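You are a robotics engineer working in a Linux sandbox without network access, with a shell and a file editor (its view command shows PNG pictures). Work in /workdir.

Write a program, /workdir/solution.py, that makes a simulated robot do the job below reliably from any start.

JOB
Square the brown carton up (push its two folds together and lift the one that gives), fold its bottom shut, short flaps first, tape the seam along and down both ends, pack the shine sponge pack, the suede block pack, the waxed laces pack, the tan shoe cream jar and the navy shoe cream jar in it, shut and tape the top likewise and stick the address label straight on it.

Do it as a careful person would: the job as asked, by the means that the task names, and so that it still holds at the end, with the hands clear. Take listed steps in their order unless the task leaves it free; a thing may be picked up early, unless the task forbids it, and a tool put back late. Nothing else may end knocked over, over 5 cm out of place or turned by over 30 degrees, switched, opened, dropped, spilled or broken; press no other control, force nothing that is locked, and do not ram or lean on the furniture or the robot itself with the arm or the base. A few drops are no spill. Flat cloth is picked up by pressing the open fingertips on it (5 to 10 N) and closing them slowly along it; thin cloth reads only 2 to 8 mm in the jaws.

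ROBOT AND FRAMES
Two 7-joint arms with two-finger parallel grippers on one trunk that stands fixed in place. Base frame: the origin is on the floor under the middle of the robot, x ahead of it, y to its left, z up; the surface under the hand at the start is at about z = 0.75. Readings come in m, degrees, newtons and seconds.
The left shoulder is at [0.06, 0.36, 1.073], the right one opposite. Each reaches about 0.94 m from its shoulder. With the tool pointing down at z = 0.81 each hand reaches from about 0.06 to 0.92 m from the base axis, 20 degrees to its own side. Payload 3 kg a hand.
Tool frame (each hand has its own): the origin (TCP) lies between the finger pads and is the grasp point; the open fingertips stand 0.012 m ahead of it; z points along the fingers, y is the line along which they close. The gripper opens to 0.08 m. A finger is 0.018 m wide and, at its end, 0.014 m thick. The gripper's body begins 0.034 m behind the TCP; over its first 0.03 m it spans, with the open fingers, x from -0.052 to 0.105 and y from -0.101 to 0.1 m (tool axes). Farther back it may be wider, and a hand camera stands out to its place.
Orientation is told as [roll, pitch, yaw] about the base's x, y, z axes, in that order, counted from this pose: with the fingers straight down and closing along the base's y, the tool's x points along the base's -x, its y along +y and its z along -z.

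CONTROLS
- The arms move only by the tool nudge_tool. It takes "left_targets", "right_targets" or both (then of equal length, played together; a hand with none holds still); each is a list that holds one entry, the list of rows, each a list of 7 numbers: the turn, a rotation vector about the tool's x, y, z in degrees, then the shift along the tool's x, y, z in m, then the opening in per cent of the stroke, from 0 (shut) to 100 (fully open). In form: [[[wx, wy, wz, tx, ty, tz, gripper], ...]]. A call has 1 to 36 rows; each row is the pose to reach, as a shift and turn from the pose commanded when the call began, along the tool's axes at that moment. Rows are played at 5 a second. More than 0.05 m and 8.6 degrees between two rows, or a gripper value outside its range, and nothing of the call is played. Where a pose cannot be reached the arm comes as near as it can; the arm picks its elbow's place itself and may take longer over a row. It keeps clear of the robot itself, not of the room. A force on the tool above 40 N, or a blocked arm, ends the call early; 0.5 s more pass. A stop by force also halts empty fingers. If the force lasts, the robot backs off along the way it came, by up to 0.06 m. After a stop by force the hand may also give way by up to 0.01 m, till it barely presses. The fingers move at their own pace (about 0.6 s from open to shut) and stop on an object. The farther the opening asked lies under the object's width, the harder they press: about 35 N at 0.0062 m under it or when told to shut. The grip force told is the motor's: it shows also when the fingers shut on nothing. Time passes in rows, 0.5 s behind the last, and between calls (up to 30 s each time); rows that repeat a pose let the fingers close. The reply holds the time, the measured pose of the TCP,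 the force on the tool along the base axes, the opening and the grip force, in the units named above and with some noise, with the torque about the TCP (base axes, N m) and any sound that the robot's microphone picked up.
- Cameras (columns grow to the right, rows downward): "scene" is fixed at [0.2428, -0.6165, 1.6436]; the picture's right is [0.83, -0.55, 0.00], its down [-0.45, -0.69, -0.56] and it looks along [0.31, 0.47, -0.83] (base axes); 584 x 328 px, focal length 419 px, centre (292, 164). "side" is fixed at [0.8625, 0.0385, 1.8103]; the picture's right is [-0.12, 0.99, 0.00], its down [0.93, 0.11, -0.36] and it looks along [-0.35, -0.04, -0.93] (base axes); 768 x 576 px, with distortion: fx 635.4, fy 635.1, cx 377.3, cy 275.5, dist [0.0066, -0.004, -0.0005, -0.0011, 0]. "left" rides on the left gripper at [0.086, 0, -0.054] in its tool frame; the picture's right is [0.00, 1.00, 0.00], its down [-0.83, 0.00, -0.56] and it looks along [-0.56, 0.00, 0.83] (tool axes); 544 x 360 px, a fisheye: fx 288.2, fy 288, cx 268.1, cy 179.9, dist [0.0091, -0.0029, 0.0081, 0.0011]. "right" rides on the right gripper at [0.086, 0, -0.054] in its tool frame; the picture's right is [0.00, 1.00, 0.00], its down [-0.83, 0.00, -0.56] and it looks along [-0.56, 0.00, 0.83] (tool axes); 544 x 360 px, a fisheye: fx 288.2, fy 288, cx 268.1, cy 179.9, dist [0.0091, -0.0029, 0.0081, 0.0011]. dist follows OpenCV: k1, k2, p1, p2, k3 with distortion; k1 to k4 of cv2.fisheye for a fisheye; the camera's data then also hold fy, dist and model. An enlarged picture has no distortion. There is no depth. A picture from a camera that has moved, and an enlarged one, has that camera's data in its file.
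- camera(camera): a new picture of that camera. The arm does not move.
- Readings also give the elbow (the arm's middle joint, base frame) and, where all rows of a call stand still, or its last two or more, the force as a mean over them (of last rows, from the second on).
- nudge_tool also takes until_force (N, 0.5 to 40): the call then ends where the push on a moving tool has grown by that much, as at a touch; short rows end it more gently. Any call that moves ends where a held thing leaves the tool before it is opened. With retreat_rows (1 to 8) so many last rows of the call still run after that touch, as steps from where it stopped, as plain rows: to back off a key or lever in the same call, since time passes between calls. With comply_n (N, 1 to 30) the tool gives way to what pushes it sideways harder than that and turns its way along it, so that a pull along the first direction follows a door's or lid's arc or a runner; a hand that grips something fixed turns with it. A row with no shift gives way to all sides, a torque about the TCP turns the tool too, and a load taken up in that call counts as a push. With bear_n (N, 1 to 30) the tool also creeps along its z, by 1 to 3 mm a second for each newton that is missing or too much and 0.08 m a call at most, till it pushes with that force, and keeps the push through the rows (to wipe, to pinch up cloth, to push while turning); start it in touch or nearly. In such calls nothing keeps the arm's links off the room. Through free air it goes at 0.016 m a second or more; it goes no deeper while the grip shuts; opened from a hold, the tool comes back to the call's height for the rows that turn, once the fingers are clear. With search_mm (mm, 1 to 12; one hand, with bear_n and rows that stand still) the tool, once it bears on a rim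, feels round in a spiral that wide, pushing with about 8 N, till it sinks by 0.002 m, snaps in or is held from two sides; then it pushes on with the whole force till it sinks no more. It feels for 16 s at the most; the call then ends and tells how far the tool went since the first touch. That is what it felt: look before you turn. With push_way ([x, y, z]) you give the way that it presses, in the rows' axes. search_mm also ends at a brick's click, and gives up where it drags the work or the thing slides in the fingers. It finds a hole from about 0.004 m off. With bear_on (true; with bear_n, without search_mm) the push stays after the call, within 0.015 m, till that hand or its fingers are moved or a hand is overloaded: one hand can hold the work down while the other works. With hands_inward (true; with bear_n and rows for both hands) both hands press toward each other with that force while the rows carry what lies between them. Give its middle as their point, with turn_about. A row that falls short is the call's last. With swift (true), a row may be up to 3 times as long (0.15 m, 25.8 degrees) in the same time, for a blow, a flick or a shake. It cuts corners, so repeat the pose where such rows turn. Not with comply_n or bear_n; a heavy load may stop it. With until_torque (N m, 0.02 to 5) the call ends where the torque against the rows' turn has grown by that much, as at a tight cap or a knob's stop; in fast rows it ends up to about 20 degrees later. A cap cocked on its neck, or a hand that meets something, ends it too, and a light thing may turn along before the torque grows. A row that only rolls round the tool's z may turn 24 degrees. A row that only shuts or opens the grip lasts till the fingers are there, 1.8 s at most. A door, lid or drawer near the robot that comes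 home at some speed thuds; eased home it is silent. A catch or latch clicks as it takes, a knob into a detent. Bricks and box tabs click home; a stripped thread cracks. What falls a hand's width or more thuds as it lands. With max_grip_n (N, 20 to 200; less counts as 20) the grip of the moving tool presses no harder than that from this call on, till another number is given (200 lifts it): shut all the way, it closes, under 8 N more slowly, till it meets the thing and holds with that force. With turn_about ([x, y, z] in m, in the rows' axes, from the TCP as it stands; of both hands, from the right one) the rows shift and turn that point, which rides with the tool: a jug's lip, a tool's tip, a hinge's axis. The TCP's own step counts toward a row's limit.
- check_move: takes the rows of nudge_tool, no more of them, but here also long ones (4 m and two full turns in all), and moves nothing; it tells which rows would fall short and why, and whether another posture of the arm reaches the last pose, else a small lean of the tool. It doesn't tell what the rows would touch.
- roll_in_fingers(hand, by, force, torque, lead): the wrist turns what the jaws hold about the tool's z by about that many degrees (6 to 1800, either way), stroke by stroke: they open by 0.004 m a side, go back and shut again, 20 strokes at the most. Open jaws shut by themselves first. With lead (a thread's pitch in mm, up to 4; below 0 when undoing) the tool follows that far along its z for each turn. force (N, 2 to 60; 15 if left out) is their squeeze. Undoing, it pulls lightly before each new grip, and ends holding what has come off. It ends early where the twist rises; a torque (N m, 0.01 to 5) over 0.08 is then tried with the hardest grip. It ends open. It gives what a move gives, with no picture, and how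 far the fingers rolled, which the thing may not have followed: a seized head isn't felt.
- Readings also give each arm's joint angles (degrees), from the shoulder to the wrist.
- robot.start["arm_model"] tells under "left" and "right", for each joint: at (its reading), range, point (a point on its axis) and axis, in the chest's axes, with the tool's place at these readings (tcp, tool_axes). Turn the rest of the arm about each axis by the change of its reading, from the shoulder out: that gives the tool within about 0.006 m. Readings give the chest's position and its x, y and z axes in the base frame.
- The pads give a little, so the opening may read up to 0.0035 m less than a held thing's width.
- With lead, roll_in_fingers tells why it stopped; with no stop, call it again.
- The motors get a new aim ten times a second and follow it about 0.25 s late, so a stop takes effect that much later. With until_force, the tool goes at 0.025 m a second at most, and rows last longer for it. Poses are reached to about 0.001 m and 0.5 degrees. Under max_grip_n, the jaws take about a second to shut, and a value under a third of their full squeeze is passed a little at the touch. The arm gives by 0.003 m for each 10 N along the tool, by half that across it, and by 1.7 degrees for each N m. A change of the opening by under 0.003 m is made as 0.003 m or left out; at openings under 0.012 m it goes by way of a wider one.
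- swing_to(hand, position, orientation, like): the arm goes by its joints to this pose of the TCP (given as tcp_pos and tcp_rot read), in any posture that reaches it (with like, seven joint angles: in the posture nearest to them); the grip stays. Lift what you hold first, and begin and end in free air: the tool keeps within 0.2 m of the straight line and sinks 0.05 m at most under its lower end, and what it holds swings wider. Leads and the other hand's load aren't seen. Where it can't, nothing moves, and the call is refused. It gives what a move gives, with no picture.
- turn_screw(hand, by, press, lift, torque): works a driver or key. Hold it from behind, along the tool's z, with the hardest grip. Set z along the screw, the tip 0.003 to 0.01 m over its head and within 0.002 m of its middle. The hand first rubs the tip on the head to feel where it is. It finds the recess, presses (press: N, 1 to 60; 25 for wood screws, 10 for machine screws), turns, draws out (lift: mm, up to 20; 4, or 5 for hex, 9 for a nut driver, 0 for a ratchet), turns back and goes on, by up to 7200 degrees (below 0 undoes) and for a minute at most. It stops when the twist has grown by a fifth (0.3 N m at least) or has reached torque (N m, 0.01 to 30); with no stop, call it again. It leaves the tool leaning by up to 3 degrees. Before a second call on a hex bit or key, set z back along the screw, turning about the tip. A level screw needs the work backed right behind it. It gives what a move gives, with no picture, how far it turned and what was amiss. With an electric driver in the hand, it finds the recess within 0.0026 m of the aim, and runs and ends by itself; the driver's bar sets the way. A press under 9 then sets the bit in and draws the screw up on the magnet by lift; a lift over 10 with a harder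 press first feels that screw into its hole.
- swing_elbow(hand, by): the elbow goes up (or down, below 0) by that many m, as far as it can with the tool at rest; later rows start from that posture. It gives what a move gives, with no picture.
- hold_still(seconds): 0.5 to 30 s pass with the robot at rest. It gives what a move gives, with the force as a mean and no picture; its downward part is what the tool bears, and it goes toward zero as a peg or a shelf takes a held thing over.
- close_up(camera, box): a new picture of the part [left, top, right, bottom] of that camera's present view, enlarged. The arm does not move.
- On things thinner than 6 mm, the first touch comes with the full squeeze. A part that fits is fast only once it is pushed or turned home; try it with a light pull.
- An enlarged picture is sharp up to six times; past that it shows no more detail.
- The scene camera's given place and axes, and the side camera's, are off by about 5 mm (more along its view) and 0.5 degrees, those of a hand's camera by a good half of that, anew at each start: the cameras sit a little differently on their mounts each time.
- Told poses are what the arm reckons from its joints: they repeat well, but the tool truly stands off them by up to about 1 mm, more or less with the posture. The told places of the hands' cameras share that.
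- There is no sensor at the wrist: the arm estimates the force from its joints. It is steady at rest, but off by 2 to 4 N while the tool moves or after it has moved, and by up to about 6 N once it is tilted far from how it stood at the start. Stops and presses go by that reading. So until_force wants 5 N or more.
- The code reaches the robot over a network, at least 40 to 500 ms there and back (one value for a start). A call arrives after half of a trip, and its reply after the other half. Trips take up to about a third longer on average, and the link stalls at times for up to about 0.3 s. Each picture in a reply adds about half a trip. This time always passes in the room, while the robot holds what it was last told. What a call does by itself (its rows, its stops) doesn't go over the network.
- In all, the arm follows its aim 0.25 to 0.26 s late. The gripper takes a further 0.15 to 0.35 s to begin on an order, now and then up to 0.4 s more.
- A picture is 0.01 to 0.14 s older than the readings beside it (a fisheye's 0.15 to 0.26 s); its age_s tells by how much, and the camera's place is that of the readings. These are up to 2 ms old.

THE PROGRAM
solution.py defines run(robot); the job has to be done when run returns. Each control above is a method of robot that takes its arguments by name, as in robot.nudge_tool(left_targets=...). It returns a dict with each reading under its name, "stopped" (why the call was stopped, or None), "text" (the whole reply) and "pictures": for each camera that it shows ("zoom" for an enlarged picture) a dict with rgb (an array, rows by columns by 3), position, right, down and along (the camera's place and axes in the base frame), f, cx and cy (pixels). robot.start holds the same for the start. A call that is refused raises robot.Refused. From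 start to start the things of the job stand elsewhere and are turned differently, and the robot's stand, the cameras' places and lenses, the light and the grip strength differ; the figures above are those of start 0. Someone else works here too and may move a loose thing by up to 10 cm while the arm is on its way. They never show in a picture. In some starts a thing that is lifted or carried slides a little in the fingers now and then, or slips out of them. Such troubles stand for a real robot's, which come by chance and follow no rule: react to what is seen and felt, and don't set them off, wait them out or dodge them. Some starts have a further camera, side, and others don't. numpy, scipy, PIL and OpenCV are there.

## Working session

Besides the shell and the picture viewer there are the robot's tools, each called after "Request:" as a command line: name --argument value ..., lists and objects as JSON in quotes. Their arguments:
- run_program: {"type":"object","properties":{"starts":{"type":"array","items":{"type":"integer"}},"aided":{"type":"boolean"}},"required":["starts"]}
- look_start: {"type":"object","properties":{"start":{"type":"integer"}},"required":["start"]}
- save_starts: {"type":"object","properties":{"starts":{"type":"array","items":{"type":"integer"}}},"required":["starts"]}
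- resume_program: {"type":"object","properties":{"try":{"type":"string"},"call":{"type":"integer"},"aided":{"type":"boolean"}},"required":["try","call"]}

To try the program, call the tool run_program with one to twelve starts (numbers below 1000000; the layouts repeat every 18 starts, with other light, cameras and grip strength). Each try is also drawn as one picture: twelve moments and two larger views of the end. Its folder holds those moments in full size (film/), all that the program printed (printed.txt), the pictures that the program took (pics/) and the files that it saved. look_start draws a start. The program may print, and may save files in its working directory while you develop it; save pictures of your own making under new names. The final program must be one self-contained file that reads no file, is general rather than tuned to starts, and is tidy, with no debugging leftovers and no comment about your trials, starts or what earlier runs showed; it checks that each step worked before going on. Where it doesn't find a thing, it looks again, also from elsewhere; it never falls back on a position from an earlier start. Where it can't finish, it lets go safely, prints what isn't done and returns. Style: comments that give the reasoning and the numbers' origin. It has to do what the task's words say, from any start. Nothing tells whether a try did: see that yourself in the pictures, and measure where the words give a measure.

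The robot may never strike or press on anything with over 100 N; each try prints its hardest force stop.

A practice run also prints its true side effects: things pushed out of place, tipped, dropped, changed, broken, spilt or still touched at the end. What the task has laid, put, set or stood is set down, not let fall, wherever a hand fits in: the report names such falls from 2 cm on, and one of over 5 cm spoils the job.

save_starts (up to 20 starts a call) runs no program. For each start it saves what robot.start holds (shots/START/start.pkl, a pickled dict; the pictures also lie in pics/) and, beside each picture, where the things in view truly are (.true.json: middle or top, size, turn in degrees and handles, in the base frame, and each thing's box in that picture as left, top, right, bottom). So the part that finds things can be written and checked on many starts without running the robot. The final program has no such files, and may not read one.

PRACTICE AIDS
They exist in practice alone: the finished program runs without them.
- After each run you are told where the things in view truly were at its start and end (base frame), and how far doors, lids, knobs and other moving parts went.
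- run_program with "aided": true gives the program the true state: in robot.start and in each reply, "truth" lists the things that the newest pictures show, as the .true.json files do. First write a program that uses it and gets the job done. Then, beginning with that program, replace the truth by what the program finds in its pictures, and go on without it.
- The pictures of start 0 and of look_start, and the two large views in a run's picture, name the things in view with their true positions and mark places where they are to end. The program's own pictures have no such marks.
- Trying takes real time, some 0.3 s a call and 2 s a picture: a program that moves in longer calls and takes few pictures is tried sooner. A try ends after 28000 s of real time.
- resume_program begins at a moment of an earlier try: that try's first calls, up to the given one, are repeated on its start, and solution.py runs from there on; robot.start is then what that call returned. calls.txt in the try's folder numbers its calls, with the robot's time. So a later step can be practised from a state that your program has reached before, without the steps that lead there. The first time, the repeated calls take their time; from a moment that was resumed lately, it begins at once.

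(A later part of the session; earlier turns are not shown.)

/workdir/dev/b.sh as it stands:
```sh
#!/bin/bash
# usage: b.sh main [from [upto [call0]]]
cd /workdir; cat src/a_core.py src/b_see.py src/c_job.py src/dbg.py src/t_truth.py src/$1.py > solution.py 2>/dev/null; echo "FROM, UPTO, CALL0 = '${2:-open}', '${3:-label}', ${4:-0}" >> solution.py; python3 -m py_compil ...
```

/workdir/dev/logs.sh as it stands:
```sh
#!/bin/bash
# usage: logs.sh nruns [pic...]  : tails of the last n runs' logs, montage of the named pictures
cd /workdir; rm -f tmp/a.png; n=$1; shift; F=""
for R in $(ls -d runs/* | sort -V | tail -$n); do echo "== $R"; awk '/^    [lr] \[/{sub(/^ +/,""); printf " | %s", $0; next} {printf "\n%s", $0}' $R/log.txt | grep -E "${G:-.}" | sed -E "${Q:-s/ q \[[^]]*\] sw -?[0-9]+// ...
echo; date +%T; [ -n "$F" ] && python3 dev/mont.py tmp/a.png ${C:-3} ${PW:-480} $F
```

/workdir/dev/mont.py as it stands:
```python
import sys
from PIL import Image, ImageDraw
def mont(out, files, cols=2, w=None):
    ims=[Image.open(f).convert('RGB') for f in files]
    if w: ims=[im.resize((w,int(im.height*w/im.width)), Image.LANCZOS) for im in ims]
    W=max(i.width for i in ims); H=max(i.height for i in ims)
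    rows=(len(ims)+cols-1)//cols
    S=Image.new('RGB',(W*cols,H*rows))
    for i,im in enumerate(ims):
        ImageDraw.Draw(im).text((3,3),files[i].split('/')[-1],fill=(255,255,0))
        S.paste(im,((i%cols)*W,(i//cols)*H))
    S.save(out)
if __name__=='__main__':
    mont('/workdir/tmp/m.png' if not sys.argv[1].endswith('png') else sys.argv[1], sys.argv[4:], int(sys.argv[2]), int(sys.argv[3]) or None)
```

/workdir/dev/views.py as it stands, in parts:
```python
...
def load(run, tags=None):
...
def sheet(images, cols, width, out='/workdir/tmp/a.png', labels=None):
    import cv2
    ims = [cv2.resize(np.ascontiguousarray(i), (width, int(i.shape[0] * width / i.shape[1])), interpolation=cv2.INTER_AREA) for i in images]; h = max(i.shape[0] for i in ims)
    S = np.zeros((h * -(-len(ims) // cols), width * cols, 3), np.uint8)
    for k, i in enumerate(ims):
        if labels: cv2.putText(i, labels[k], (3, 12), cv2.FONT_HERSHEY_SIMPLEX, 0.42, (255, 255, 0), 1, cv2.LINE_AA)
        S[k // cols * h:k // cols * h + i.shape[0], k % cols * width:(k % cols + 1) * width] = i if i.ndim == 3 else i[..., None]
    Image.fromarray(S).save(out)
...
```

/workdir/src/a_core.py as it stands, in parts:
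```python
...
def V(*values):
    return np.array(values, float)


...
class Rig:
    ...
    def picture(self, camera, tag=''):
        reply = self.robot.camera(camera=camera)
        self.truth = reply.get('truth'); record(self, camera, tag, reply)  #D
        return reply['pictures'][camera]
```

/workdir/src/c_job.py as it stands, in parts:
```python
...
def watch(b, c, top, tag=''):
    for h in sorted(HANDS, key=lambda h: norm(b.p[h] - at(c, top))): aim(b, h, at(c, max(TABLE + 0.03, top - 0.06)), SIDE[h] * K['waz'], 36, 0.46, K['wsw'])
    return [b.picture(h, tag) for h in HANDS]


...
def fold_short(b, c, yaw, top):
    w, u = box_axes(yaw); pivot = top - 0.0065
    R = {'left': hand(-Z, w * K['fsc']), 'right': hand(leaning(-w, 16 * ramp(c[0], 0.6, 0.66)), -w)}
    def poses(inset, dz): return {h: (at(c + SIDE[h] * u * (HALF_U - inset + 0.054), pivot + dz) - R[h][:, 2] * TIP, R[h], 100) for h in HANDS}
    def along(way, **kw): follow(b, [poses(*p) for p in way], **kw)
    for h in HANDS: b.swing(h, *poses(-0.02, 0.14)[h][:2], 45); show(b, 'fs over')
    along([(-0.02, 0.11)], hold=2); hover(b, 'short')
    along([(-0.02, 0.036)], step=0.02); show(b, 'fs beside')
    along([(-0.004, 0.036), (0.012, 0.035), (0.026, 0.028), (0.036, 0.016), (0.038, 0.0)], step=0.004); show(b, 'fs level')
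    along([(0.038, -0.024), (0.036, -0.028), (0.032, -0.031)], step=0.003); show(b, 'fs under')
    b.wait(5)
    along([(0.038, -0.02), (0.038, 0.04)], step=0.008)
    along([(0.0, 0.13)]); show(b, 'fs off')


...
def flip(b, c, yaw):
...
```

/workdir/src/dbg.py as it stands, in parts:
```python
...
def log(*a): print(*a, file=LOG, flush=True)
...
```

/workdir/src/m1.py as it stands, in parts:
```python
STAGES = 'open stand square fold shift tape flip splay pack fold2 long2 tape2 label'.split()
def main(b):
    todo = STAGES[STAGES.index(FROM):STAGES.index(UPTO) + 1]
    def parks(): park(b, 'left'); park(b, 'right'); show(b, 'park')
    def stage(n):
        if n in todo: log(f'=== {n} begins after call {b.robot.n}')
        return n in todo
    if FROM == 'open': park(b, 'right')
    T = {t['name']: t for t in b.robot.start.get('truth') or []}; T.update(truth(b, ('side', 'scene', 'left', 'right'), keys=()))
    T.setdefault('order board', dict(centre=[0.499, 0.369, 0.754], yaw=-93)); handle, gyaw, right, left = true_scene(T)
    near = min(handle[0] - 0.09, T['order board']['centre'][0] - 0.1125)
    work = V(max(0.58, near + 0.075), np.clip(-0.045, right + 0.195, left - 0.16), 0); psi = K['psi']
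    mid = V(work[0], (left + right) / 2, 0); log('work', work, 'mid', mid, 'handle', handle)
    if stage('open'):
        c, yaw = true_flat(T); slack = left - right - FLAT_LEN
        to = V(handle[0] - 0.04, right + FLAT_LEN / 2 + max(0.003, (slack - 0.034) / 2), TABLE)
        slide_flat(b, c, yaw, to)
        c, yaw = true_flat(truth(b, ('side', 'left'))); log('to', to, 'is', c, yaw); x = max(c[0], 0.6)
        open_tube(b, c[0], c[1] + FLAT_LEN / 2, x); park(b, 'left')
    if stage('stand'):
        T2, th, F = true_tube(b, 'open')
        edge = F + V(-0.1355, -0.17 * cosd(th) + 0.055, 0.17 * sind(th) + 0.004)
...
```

```bash
cd /workdir; G='fs beside|fs level' W=230 dev/logs.sh 10; G='^\[[0-9]+\] f |MISS|turned|box' W=250 N=14 dev/logs.sh 6 | grep -v "^\[.*: " | tail -64
```

```text
== runs/057_start19
== runs/057_start22
[93] fs beside | l [0.433,0.083,0.984] [1,0,-131] F [1,1,9] T [-0.3,-0.2,0.1] w 0.0802 | r [0.728,-0.172,0.984] [1,0,49] F [0,1,8] T [0.4,0.4,0.1] w 0.0802
[94] fs level | l [0.476,0.046,0.947] [1,0,-131] F [-4,3,11] T [-0.1,-0.2,0.2] w 0.079 | r [0.685,-0.136,0.948] [1,0,49] F [0,0,6] T [-0.0,0.0,-0.0] w 0.0798
[301] fs beside | l [0.43,0.082,0.899] [2,0,-131] F [0,1,14] T [-0.5,-0.6,0.1] w 0.0802 | r [0.725,-0.173,0.9] [1,0,49] F [0,-1,9] T [0.5,0.4,-0.0] w 0.0802
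[302] fs level | l [0.474,0.046,0.861] [1,0,-131] F [2,3,10] T [-0.1,-0.3,0.3] w 0.0798 | r [0.682,-0.137,0.862] [0,0,49] F [2,-2,8] T [0.1,0.1,-0.0] w 0.0794
== runs/057_start29
[95] fs beside | l [0.452,0.129,0.983] [1,0,-130] F [1,-1,9] T [-0.2,-0.4,0.1] w 0.0802 | r [0.751,-0.122,0.984] [1,0,50] F [-1,-2,11] T [0.5,0.4,-0.0] w 0.0802
[96] fs level | l [0.495,0.092,0.946] [1,0,-130] F [-2,2,8] T [0.1,-0.2,0.1] w 0.0794 | r [0.708,-0.087,0.948] [0,0,50] F [2,-3,8] T [0.2,0.3,-0.1] w 0.079
[303] fs beside | l [0.448,0.128,0.899] [1,0,-130] F [1,2,10] T [-0.5,-0.5,0.0] w 0.0802 | r [0.748,-0.123,0.9] [1,0,50] F [1,0,11] T [0.6,0.6,0.1] w 0.0802
[304] fs level | l [0.492,0.092,0.862] [1,0,-130] F [-2,1,9] T [0.1,-0.3,0.0] w 0.0794 | r [0.705,-0.088,0.863] [0,0,50] F [2,-4,10] T [0.0,0.1,-0.2] w 0.0787
== runs/057_start34
[95] fs beside | l [0.514,0.07,0.983] [1,0,-130] F [1,0,9] T [-0.3,-0.5,0.0] w 0.0799 | r [0.811,-0.184,0.988] [1,-16,49] F [1,0,14] T [0.4,1.0,-0.0] w 0.0799
[96] fs level | l [0.558,0.033,0.947] [1,0,-130] F [-1,1,10] T [0.1,-0.4,-0.0] w 0.0798 | r [0.767,-0.146,0.948] [0,-16,50] F [1,1,9] T [-0.1,0.3,-0.0] w 0.0799
== runs/058_start23
[107] fs beside | l [0.43,0.136,0.983] [1,0,-130] F [-1,1,9] T [-0.5,-0.2,0.2] w 0.0799 | r [0.73,-0.116,0.984] [1,0,50] F [-1,1,6] T [0.2,0.3,-0.1] w 0.0799
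[108] fs level | l [0.474,0.099,0.946] [1,0,-130] F [-2,2,8] T [-0.1,-0.1,0.2] w 0.0797 | r [0.686,-0.08,0.947] [0,0,50] F [-1,-1,6] T [0.2,0.2,-0.1] w 0.0799
== runs/058_start32
[107] fs beside | l [0.502,0.08,0.983] [1,0,-130] F [0,0,6] T [-0.1,-0.4,0.1] w 0.0799 | r [0.8,-0.173,0.987] [1,-14,50] F [0,2,16] T [0.1,1.2,0.2] w 0.0799
[108] fs level | l [0.546,0.043,0.946] [0,0,-130] F [-1,0,8] T [-0.2,-0.3,0.0] w 0.0797 | r [0.756,-0.136,0.948] [0,-14,50] F [1,0,8] T [-0.2,0.3,0.4] w 0.0797
== runs/058_start37
== runs/058_start40
[105] fs beside | l [0.431,0.081,0.983] [1,0,-130] F [1,1,10] T [-0.5,-0.4,0.3] w 0.08 | r [0.731,-0.17,0.984] [0,0,50] F [-2,2,9] T [0.1,0.4,0.1] w 0.08
[106] fs level | l [0.474,0.045,0.947] [1,0,-130] F [-4,3,8] T [0.0,-0.3,0.2] w 0.0796 | r [0.688,-0.133,0.947] [0,0,50] F [3,1,7] T [-0.3,0.4,0.0] w 0.08
== runs/058_start48
[124] fs beside | l [0.501,0.081,0.984] [1,0,-130] F [0,1,9] T [-0.3,-0.6,0.0] w 0.0799 | r [0.799,-0.173,0.987] [1,-14,50] F [0,1,14] T [0.2,1.1,0.1] w 0.0799
[125] fs level | l [0.545,0.044,0.947] [0,0,-130] F [-2,3,8] T [-0.3,-0.3,-0.1] w 0.0796 | r [0.755,-0.136,0.948] [0,-14,50] F [-1,0,9] T [-0.2,0.1,0.1] w 0.0799
== runs/058_start52
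[107] fs beside | l [0.514,0.069,0.984] [1,0,-130] F [1,0,8] T [-0.5,-0.2,0.1] w 0.08 | r [0.811,-0.185,0.988] [1,-16,50] F [-1,0,16] T [0.3,1.1,-0.0] w 0.08
[108] fs level | l [0.558,0.032,0.947] [1,0,-130] F [1,1,8] T [-0.1,-0.0,0.1] w 0.0798 | r [0.768,-0.147,0.948] [0,-16,50] F [-3,-1,9] T [0.2,-0.0,-0.1] w 0.08

12:29:07
[208] f beside | l [0.652,0.091,0.857] [0,-43,-90] F [0,0,1] T [0.3,0.0,-0.1] w 0.0799 | r [0.652,-0.21,0.857] [0,-43,90] F [1,2,2] T [-0.3,0.0,0.1] w 0.0799
[209] f clamp | l [0.652,0.079,0.857] [0,-43,-90] F [0,4,0] T [0.2,0.0,-0.3] w 0.0799 | r [0.653,-0.198,0.857] [0,-43,90] F [0,-3,0] T [-0.2,0.0,0.0] w 0.0799
[210] f lift | l [0.653,0.079,0.897] [0,-43,-90] F [-1,6,0] T [0.1,-0.1,-0.6] w 0.0799 | r [0.652,-0.198,0.897] [0,-43,90] F [1,-4,0] T [-0.2,0.0,-0.1] w 0.0799
[211] f level | l [0.653,0.077,0.963] [0,-80,-90] F [-1,4,-2] T [0.1,0.0,-0.6] w 0.0799 | r [0.652,-0.195,0.963] [0,-80,90] F [1,-3,0] T [0.1,0.1,-0.3] w 0.0799
[212] f roll 90 | l [0.653,0.076,0.959] [-90,0,0] F [-1,7,-4] T [0.3,-0.1,-0.4] w 0.0799 | r [0.652,-0.194,0.961] [91,0,0] F [-1,-3,2] T [0.3,0.1,-0.4] w 0.0799
[213] f roll 180 | l [0.652,0.077,0.961] [0,80,90] F [-2,5,-1] T [0.3,-0.2,-0.5] w 0.0799 | r [0.653,-0.197,0.962] [-2,80,-92] F [2,-2,0] T [0.1,0.1,-0.2] w 0.0799
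[214] f low | l [0.652,0.079,0.864] [0,64,90] F [-2,4,-1] T [0.2,-0.1,-0.4] w 0.0799 | r [0.652,-0.197,0.865] [0,64,-90] F [2,-3,0] T [0.0,0.1,0.0] w 0.0799
[215] f down | l [0.652,0.079,0.845] [0,64,90] F [0,4,-2] T [0.1,-0.1,-0.4] w 0.0799 | r [0.652,-0.198,0.846] [0,64,-90] F [2,-3,2] T [0.0,-0.1,-0.0] w 0.0799
[216] f off | l [0.652,0.159,1.05] [0,30,90] F [1,0,0] T [0.1,0.0,-0.2] w 0.0799 | r [0.652,-0.277,1.05] [0,30,-90] F [-1,1,1] T [-0.3,-0.0,-0.1] w 0.0799
   box [ 0.62   -0.0585  0.    ] 0.0 89.7 Fz 0.802 off [-0.0314  0.0002  0.    ]
MISS left 0.0747 -0.2 ['right hand out of reach, approached as far as the arm can: row 4 (row 4: the arm would meet the other arm; short by 0.009 m and 0.0 degrees)']
MISS right 0.0822 -0.4 ['right hand out of reach, approached as far as the arm can: row 4 (row 4: the arm would meet the other arm; short by 0.009 m and 0.0 degrees)']
== runs/058_start37
MISS left 0.0052 -0.1 []
[76] su turned | r [0.645,-0.118,1.06] [10,15,93] F [-1,0,-2] T [0.1,-0.1,0.0] w 0.0031
   box [ 0.5735 -0.128   0.    ] 0.0 56.5 Fz 0.886 off [-0.0065 -0.0094  0.    ]
   box [ 0.5797 -0.0452  0.    ] 50.0 90.2 Fz 0.886 off [-0.0003 -0.0002  0.    ]
== runs/058_start40
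[203] f over | l [0.581,0.186,1.018] [0,-43,-90] F [2,-1,0] T [0.0,-0.0,-0.2] w 0.08
[204] f over | r [0.581,-0.151,1.017] [0,-43,90] F [0,3,-2] T [-0.1,0.3,-0.0] w 0.08
[207] f beside | l [0.581,0.168,0.858] [0,-43,-90] F [0,-3,0] T [0.3,-0.1,-0.1] w 0.08 | r [0.581,-0.133,0.857] [0,-43,90] F [0,3,0] T [-0.2,0.1,-0.0] w 0.08
[208] f clamp | l [0.581,0.156,0.857] [0,-43,-90] F [0,5,-1] T [0.1,0.1,-0.3] w 0.08 | r [0.583,-0.121,0.857] [0,-43,90] F [1,-4,-2] T [-0.2,0.1,0.0] w 0.08
[209] f lift | l [0.581,0.155,0.897] [0,-43,-90] F [-1,6,0] T [0.0,0.0,-0.4] w 0.08 | r [0.582,-0.121,0.897] [0,-43,90] F [0,-5,-2] T [0.0,0.0,-0.4] w 0.08
[210] f level | l [0.582,0.154,0.963] [1,-80,-91] F [-1,3,-1] T [-0.1,0.1,-0.5] w 0.08 | r [0.582,-0.12,0.962] [0,-80,89] F [-2,-4,-2] T [0.1,0.2,-0.6] w 0.08
[211] f roll 90 | l [0.582,0.154,0.96] [-90,0,0] F [1,2,1] T [0.0,-0.1,-0.3] w 0.08 | r [0.582,-0.118,0.959] [90,0,0] F [-2,-1,-2] T [-0.1,0.3,-0.5] w 0.08
[212] f roll 180 | l [0.582,0.155,0.962] [1,80,91] F [3,3,0] T [-0.1,0.1,-0.3] w 0.08 | r [0.582,-0.12,0.962] [0,80,-90] F [-3,-1,-1] T [-0.0,0.0,-0.4] w 0.08
[213] f low | l [0.582,0.156,0.866] [0,64,90] F [1,3,2] T [0.3,-0.1,-0.0] w 0.08 | r [0.581,-0.121,0.865] [0,64,-91] F [-1,-2,0] T [-0.3,0.1,-0.1] w 0.08
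[214] f down | l [0.582,0.156,0.847] [0,64,90] F [1,2,6] T [0.2,0.0,0.0] w 0.08 | r [0.582,-0.121,0.847] [0,64,-90] F [-2,-3,5] T [-0.2,0.1,0.0] w 0.08
[215] f off | l [0.581,0.236,1.051] [0,30,90] F [0,-3,0] T [0.0,-0.1,-0.0] w 0.08 | r [0.581,-0.2,1.051] [0,30,-90] F [1,4,-2] T [-0.3,0.2,-0.1] w 0.08
   box [0.5821 0.021  0.    ] -1.0 89.0 Fz 0.802 off [0.0021 0.0025 0.    ]
MISS left 0.0663 -0.4 ['left hand out of reach, approached as far as the arm can: row 5 (row 5: the arm would meet the other arm; short by 0.009 m and 0.0 degrees)', 'right hand out of reach, approached as far as the arm can: row 5 (row 5: the arm wo
MISS right 0.0699 0.0 ['left hand out of reach, approached as far as the arm can: row 5 (row 5: the arm would meet the other arm; short by 0.009 m and 0.0 degrees)', 'right hand out of reach, approached as far as the arm can: row 5 (row 5: the arm wo
== runs/058_start48
[221] f over | l [0.653,0.118,1.017] [0,-43,-90] F [-2,-1,2] T [0.2,-0.1,0.0] w 0.0799
[222] f over | r [0.653,-0.218,1.017] [0,-43,90] F [0,2,2] T [-0.1,-0.2,-0.2] w 0.0799
[225] f beside | l [0.653,0.1,0.858] [0,-43,-90] F [-1,0,0] T [0.2,-0.2,-0.1] w 0.0799 | r [0.653,-0.201,0.857] [0,-43,90] F [0,0,1] T [-0.1,-0.1,-0.2] w 0.0799
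[226] f clamp | l [0.654,0.088,0.857] [0,-43,-90] F [-2,6,0] T [-0.0,-0.1,-0.1] w 0.0799 | r [0.654,-0.189,0.857] [0,-43,90] F [-1,-5,1] T [-0.1,-0.2,-0.2] w 0.0799
[227] f lift | l [0.654,0.088,0.896] [0,-43,-90] F [0,6,-1] T [0.1,-0.1,-0.3] w 0.0799 | r [0.654,-0.189,0.896] [0,-43,90] F [1,-5,0] T [-0.4,-0.0,-0.1] w 0.0799
[228] f level | l [0.654,0.087,0.962] [0,-80,-90] F [-1,4,1] T [0.0,-0.2,-0.1] w 0.0799 | r [0.654,-0.187,0.961] [1,-80,89] F [-1,-4,0] T [0.0,0.1,-0.7] w 0.0799
[229] f roll 90 | l [0.654,0.086,0.96] [-90,0,0] F [-1,4,0] T [0.1,-0.1,-0.1] w 0.0799 | r [0.653,-0.186,0.959] [90,0,0] F [1,-4,1] T [-0.2,-0.2,-0.6] w 0.0799
[230] f roll 180 | l [0.654,0.087,0.961] [1,80,91] F [-1,5,0] T [0.1,-0.1,-0.1] w 0.0799 | r [0.654,-0.188,0.961] [0,80,-90] F [-1,-5,0] T [-0.1,-0.1,-0.2] w 0.0799
[231] f low | l [0.654,0.088,0.865] [0,64,90] F [-2,4,-1] T [0.1,-0.0,-0.0] w 0.0799 | r [0.654,-0.189,0.865] [0,64,-90] F [0,-5,1] T [-0.3,-0.2,-0.3] w 0.0799
[232] f down | l [0.654,0.088,0.845] [0,64,90] F [-2,4,-1] T [0.0,-0.2,-0.1] w 0.0799 | r [0.654,-0.188,0.845] [0,64,-90] F [-1,-5,3] T [-0.2,-0.4,-0.3] w 0.0799
[233] f off | l [0.653,0.168,1.05] [0,30,90] F [0,-1,-1] T [-0.1,-0.1,-0.0] w 0.0799 | r [0.654,-0.268,1.05] [0,30,-90] F [1,0,0] T [-0.1,0.0,-0.1] w 0.0799
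   box [ 0.639  -0.0484  0.    ] -1.0 89.3 Fz 0.802 off [-0.0129  0.0006  0.    ]
MISS left 0.0909 -0.0 ['left hand out of reach, approached as far as the arm can: row 4 (row 4: the arm would meet the other arm; short by 0.018 m and 0.0 degrees)', 'right hand out of reach, approached as far as the arm can: row 4 (row 4: the arm wo
MISS right 0.0820 -0.2 ['left hand out of reach, approached as far as the arm can: row 4 (row 4: the arm would meet the other arm; short by 0.018 m and 0.0 degrees)', 'right hand out of reach, approached as far as the arm can: row 4 (row 4: the arm w
== runs/058_start52
[204] f over | l [0.666,0.063,1.017] [0,-43,-90] F [0,-2,0] T [0.3,0.1,0.0] w 0.08
[205] f over | r [0.666,-0.275,1.018] [0,-43,90] F [-1,1,0] T [0.0,-0.0,0.0] w 0.08
[208] f beside | l [0.666,0.045,0.857] [0,-43,-90] F [1,-1,1] T [0.4,0.2,-0.1] w 0.08 | r [0.666,-0.257,0.858] [0,-43,90] F [-1,0,1] T [0.0,-0.1,0.1] w 0.08
[209] f clamp | l [0.667,0.032,0.857] [0,-43,-90] F [0,5,-2] T [-0.1,0.2,-0.1] w 0.08 | r [0.667,-0.244,0.858] [0,-43,90] F [0,-7,0] T [0.3,-0.2,-0.1] w 0.08
[210] f lift | l [0.667,0.033,0.897] [0,-43,-90] F [-2,4,-3] T [0.1,-0.1,-0.1] w 0.08 | r [0.667,-0.244,0.898] [0,-43,90] F [-1,-8,-1] T [0.3,0.1,-0.2] w 0.08
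[211] f level | l [0.667,0.031,0.963] [0,-80,-90] F [-1,3,-3] T [0.0,0.0,-0.0] w 0.08 | r [0.666,-0.243,0.963] [-1,-80,90] F [-2,-4,-1] T [0.4,-0.1,-0.3] w 0.08
[212] f roll 90 | l [0.667,0.03,0.96] [-90,0,0] F [-1,4,-2] T [0.3,0.1,-0.2] w 0.08 | r [0.667,-0.242,0.96] [90,0,0] F [-2,-5,0] T [0.2,0.1,-0.2] w 0.08
[213] f roll 180 | l [0.667,0.031,0.962] [1,80,91] F [0,6,-3] T [0.1,-0.0,-0.2] w 0.08 | r [0.666,-0.244,0.962] [0,80,-90] F [-2,-5,-1] T [0.3,0.0,-0.1] w 0.08
[214] f low | l [0.666,0.032,0.865] [0,64,90] F [0,6,0] T [0.3,0.2,0.0] w 0.08 | r [0.667,-0.245,0.866] [0,64,-90] F [-2,-5,0] T [0.1,0.0,0.0] w 0.08
[215] f down | l [0.666,0.032,0.846] [0,64,90] F [0,2,1] T [0.5,0.1,0.1] w 0.08 | r [0.666,-0.245,0.846] [0,64,-90] F [-2,-4,0] T [0.2,-0.1,0.2] w 0.08
[216] f off | l [0.666,0.112,1.051] [0,30,90] F [0,-2,0] T [0.2,0.2,-0.1] w 0.08 | r [0.666,-0.323,1.05] [0,30,-90] F [-1,0,0] T [0.2,-0.1,0.1] w 0.08
   box [ 0.654  -0.1041  0.    ] 0.0 89.4 Fz 0.802 off [-0.0105  0.0017  0.    ]
MISS left 0.0744 -0.4 ['right hand out of reach, approached as far as the arm can: row 4 (row 4: the arm would meet the other arm; short by 0.016 m and 0.0 degrees)']
MISS right 0.0889 -0.2 ['right hand out of reach, approached as far as the arm can: row 4 (row 4: the arm would meet the other arm; short by 0.016 m and 0.0 degrees)']

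12:29:07
```

View /workdir/runs/058_start37/film.png

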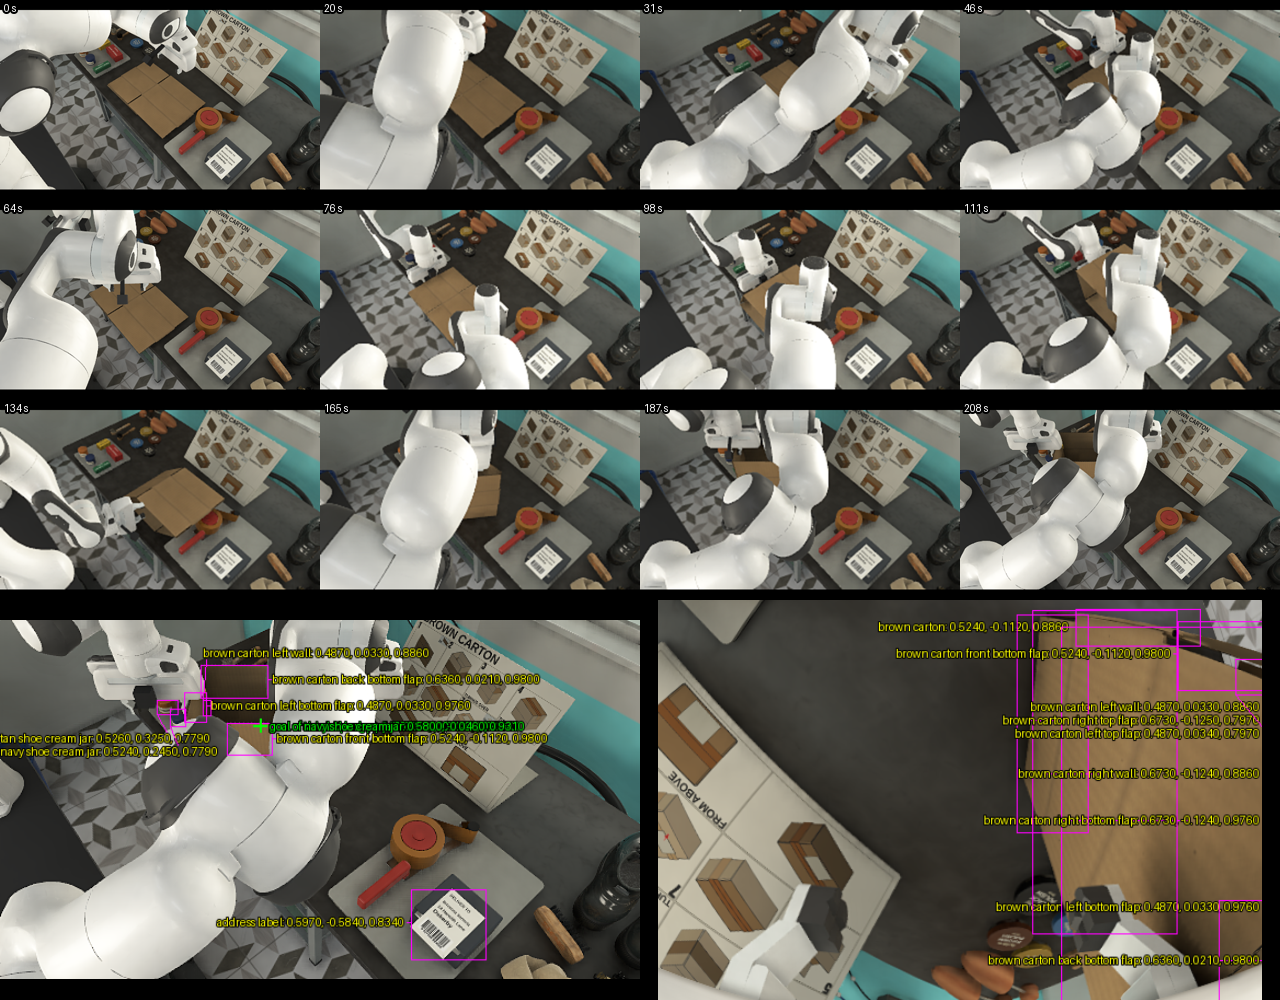

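```bash
cd /workdir; python3 - <<'E'
import json
for s in (52, 48, 32, 23):
    last = {}
    for l in open(f'runs/058_start{s}/views.json'):
        v = json.loads(l)
        for t in v['truth'] or []:
            if t['name'] in ('waxed laces pack', 'order board', 'shine sponge pack') or (t['name'] == 'brown carton' and v['n'] > 185):
                c = t['centre']
                if t['name'] in last and max(abs(a - b) for a, b in zip(c, last[t['name']][0])) > 0.0012: print(s, v['n'], v['tag'], t['name'], last[t['name']], '->', c, t['yaw'])
                last[t['name']] = (c, v['n'], v['tag'])
E
python3 dev/views.py runs/058_start32 4 400 "turned,hover flip,flipped,hover splay"
```

```text
52 49 hover open waxed laces pack ([0.66, 0.135, 0.77], 45, 'extra') -> [0.684, 0.153, 0.77] 8.0
52 202 turned brown carton ([0.613, -0.124, 0.886], 195, 'hover turn') -> [0.579, -0.105, 0.886] -90.0
52 219 flipped brown carton ([0.579, -0.105, 0.886], 207, 'hover flip') -> [0.741, -0.105, 0.802] -90.0
48 42 slid shine sponge pack ([0.763, 0.236, 0.777], 33, 'hover slide') -> [0.761, 0.237, 0.777] -94.0
48 42 slid waxed laces pack ([0.658, 0.194, 0.77], 33, 'hover slide') -> [0.656, 0.195, 0.77] 0.0
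48 66 hover open order board ([0.705, 0.276, 0.754], 22, 'survey') -> [0.704, 0.278, 0.754] -90.0
48 219 turned brown carton ([0.598, -0.112, 0.886], 212, 'hover turn') -> [0.566, -0.049, 0.886] -90.0
48 236 flipped brown carton ([0.566, -0.049, 0.886], 224, 'hover flip') -> [0.726, -0.051, 0.802] -91.0
32 202 turned brown carton ([0.6, -0.113, 0.886], 195, 'hover turn') -> [0.565, -0.059, 0.886] -90.0
32 219 flipped brown carton ([0.565, -0.059, 0.886], 207, 'hover flip') -> [0.707, -0.059, 0.802] -90.0
23 202 turned brown carton ([0.525, -0.057, 0.886], 195, 'hover turn') -> [0.493, 0.047, 0.886] -90.0
23 219 flipped brown carton ([0.493, 0.047, 0.886], 207, 'hover flip') -> [0.669, 0.046, 0.802] -91.0
```

View /workdir/tmp/a.png

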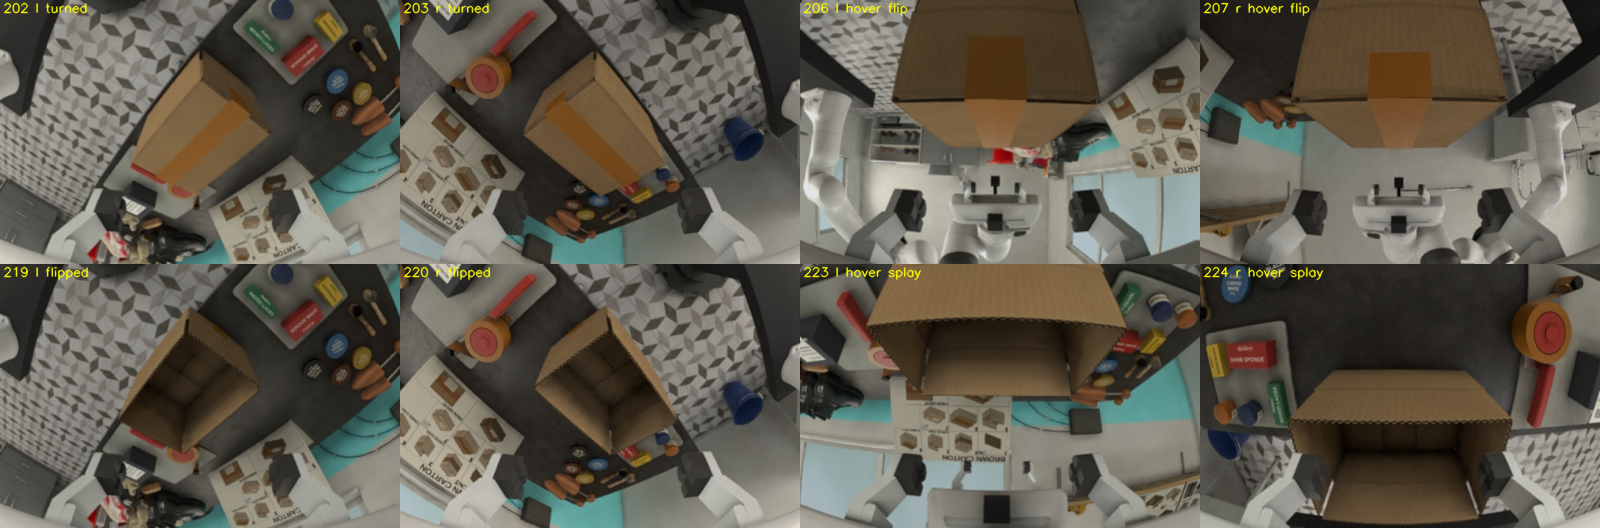

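```bash
cd /workdir; grep -A1 -h "flipped" runs/057_start*/log.txt runs/056*/log.txt | grep box; python3 - <<'E'
s = open('src/c_job.py').read()
s = s.replace("along([(-0.02, 0.036)], step=0.02)", "along([(-0.02, 0.05)], step=0.02)")
s = s.replace("along([(-0.004, 0.036), (0.012, 0.035), (0.026, 0.028), (0.036, 0.016), (0.038, 0.0)], step=0.004)", "along([(-0.004, 0.05), (0.012, 0.048), (0.026, 0.036), (0.036, 0.018), (0.038, 0.0)], step=0.004)")
open('src/c_job.py', 'w').write(s)
open('src/m4.py', 'w').write('''
def main(b):
    global show
    old = show
    def show(b, tag='', hands=None):
        old(b, tag, hands)
        if tag.startswith('f ') or tag.startswith('aim'):
            for cam in ('scene', 'left'):
                b.picture(cam, tag); T = {t['name']: t for t in b.truth}
                if 'brown carton' in T: log('       C', T['brown carton']['centre'], T['brown carton'].get('yaw'), T['brown carton'].get('tilt'))
    c = V(0.652, -0.0587, 0)
    flip(b, c, 0); watch(b, c, 0.937)
''')
E
dev/b.sh m4 flip flip 203; sed -n '200,206p' runs/058_start32/calls.txt | cut -c1-150
```

```text
   box [0.5811 0.0012 0.    ] -1.0 88.9 Fz 0.802 off [0.0011 0.0027 0.    ]
   box [0.603  0.0377 0.    ] -1.0 89.2 Fz 0.802 off [0.0015 0.0012 0.    ]
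   box [ 0.659  -0.1188  0.    ] 0.0 89.2 Fz 0.802 off [-0.0055  0.0033  0.    ]
built m4 flip flip 203
200 380.9 s swing_to
201 383.0 s swing_to
202 383.0 s camera
203 383.1 s camera
204 385.9 s swing_to
205 388.6 s swing_to
206 388.6 s camera
```

Request:
resume_program --try "058_start32" --call 203 --aided true

```text
start 32: the program ran to its end; ended at 419 s after 43 calls; force stops 0; side effects: none; picture: runs/059_start32/film.png
truly, at the start (base frame, m): brown carton middle [0.738, 0.008, 0.752], turned -96.0 degrees; shine sponge pack middle [0.755, 0.224, 0.777], turned -94.0 degrees; brown carton inside top [0.694, 0.013, 0.838], turned -96.0 degrees; suede block pack middle [0.752, 0.329, 0.772], turned 2.0 degrees; waxed laces pack middle [0.65, 0.183, 0.77], turned -1.0 degrees; tan shoe cream jar middle [0.632, 0.341, 0.779], turned -91.0 degrees; navy shoe cream jar middle [0.631, 0.261, 0.779], turned -91.0 degrees; address label middle [0.683, -0.507, 0.834], turned -91.0 degrees; brown carton right bottom flap middle [0.627, -0.186, 0.755], turned to -0.0 degrees (shut 90.0, open 0.0); brown carton back bottom flap middle [0.627, -0.15, 0.762], turned to 0.0 degrees (shut 90.0, open 0.0); brown carton right wall middle [0.716, -0.196, 0.755], turned to 2.0 degrees (shut 90.0, open 0.0); brown carton back wall middle [0.72, -0.161, 0.762], turned to 178.0 degrees (shut 90.0, open 0.0); red tape gun middle [0.758, -0.35, 0.788], turned -1.0 degrees; order board middle [0.698, 0.265, 0.754], turned -91.0 degrees; brown carton back top flap middle [0.813, -0.171, 0.762], turned to 0.0 degrees (shut 90.0, open 0.0); tape gun board middle [0.758, -0.435, 0.754], turned -91.0 degrees
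truly, at the end (base frame, m): brown carton middle [0.721, -0.058, 0.802], turned -89.0 degrees; shine sponge pack middle [0.755, 0.224, 0.777], turned -94.0 degrees; brown carton inside top [0.634, -0.06, 0.758], turned -89.0 degrees; suede block pack middle [0.752, 0.329, 0.772], turned 2.0 degrees; waxed laces pack middle [0.65, 0.183, 0.77], turned -1.0 degrees; tan shoe cream jar middle [0.632, 0.341, 0.779], turned -91.0 degrees; navy shoe cream jar middle [0.631, 0.261, 0.779], turned -91.0 degrees; address label middle [0.683, -0.507, 0.834], turned -91.0 degrees; brown carton left top flap middle [0.631, 0.062, 0.892], turned to -0.5 degrees (shut 90.0, open 0.0); brown carton right top flap middle [0.637, -0.181, 0.892], turned to 0.5 degrees (shut 90.0, open 0.0); brown carton back top flap middle [0.548, -0.063, 0.896], turned to 1.1 degrees (shut 90.0, open 0.0); brown carton front top flap middle [0.721, -0.058, 0.896], turned to 0.5 degrees (shut 90.0, open 0.0); brown carton left wall middle [0.631, 0.062, 0.802], turned to 89.7 degrees (shut 90.0, open 0.0); brown carton right wall middle [0.637, -0.182, 0.802], turned to 89.7 degrees (shut 90.0, open 0.0); brown carton back wall middle [0.548, -0.063, 0.802], turned to 90.3 degrees (shut 90.0, open 0.0)
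truly, parts that move: brown carton right bottom flap turns from 90 (shut) to 0 (open) degrees: -0 at the start, -0.1 to 150.4 on the way, 89.9 at the end; brown carton back bottom flap turns from 90 (shut) to 0 (open) degrees: 0 at the start, -3.2 to 90.3 on the way, 90.1 at the end; brown carton right wall turns from 90 (shut) to 0 (open) degrees: 2 at the start, 2 to 135 on the way, 89.7 at the end; brown carton back wall turns from 90 (shut) to 0 (open) degrees: 178 at the start, 45 to 178 on the way, 90.3 at the end; brown carton back top flap turns from 90 (shut) to 0 (open) degrees: 0 at the start, 0 to 1.5 on the way, 1.1 at the end; brown carton left bottom flap turns from 90 (shut) to 0 (open) degrees: 0 at the start, -0.3 to 149.7 on the way, 89.9 at the end; brown carton front bottom flap turns from 90 (shut) to 0 (open) degrees: 0 at the start, 0 to 90.3 on the way, 90.2 at the end; brown carton left wall turns from 90 (shut) to 0 (open) degrees: 2 at the start, 2 to 135 on the way, 89.7 at the end
```

```bash
cd /workdir; grep -E "^\[|C \[" runs/059_start32/log.txt | cut -c1-80; python3 - <<'E'
import sys; sys.path.insert(0,'dev')
import views
V = views.load('runs/059_start32'); V = [v for v in V if v['tag'] in ('f clamp','f level','f roll 90','f roll 180','f low','f down','f off') and v['camera']=='left']
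views.sheet([v['rgb'] for v in V], 4, 400, labels=[v['tag'] for v in V])
E
```

```text
[204] f over t=385.9 
       C [0.565, -0.059, 0.886] -90.0 90
       C [0.565, -0.059, 0.886] -90.0 90
[207] f over t=388.8 
       C [0.565, -0.059, 0.886] -90.0 90
       C [0.565, -0.059, 0.886] -90.0 90
[212] f beside t=391.6 
       C [0.565, -0.059, 0.886] -90.0 90
       C [0.565, -0.059, 0.886] -90.0 90
[215] f clamp t=393.3 
       C [0.566, -0.059, 0.886] -89.0 90
       C [0.566, -0.059, 0.886] -89.0 90
[218] f lift t=394.9 
       C [0.578, -0.058, 0.936] -89.0 109
       C [0.578, -0.058, 0.936] -89.0 109
[221] f level t=397.0 
       C [0.581, -0.058, 1.006] -90.0 113
       C [0.581, -0.058, 1.006] -90.0 113
[224] f roll 90 t=400.7 
       C [0.697, -0.059, 1.033] -91.0 158
       C [0.697, -0.059, 1.033] -91.0 159
[227] f roll 180 t=404.5 
       C [0.726, -0.059, 0.915] -91.0 68
       C [0.726, -0.059, 0.915] -91.0 68
[230] f low t=406.6 
       C [0.727, -0.058, 0.816] -90.0 69
       C [0.727, -0.058, 0.816] -90.0 69
[233] f down t=408.6 
       C [0.729, -0.058, 0.8] -90.0 71
       C [0.729, -0.058, 0.8] -90.0 71
[236] f off t=411.9 
       C [0.721, -0.058, 0.802] -89.0 90
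       C [0.721, -0.058, 0.802] -89.0 90
[239] aim  t=415.0 
       C [0.721, -0.058, 0.802] -89.0 90
       C [0.721, -0.058, 0.802] -89.0 90
[242] aim  t=418.3 
       C [0.721, -0.058, 0.802] -89.0 90
       C [0.721, -0.058, 0.802] -89.0 90
```

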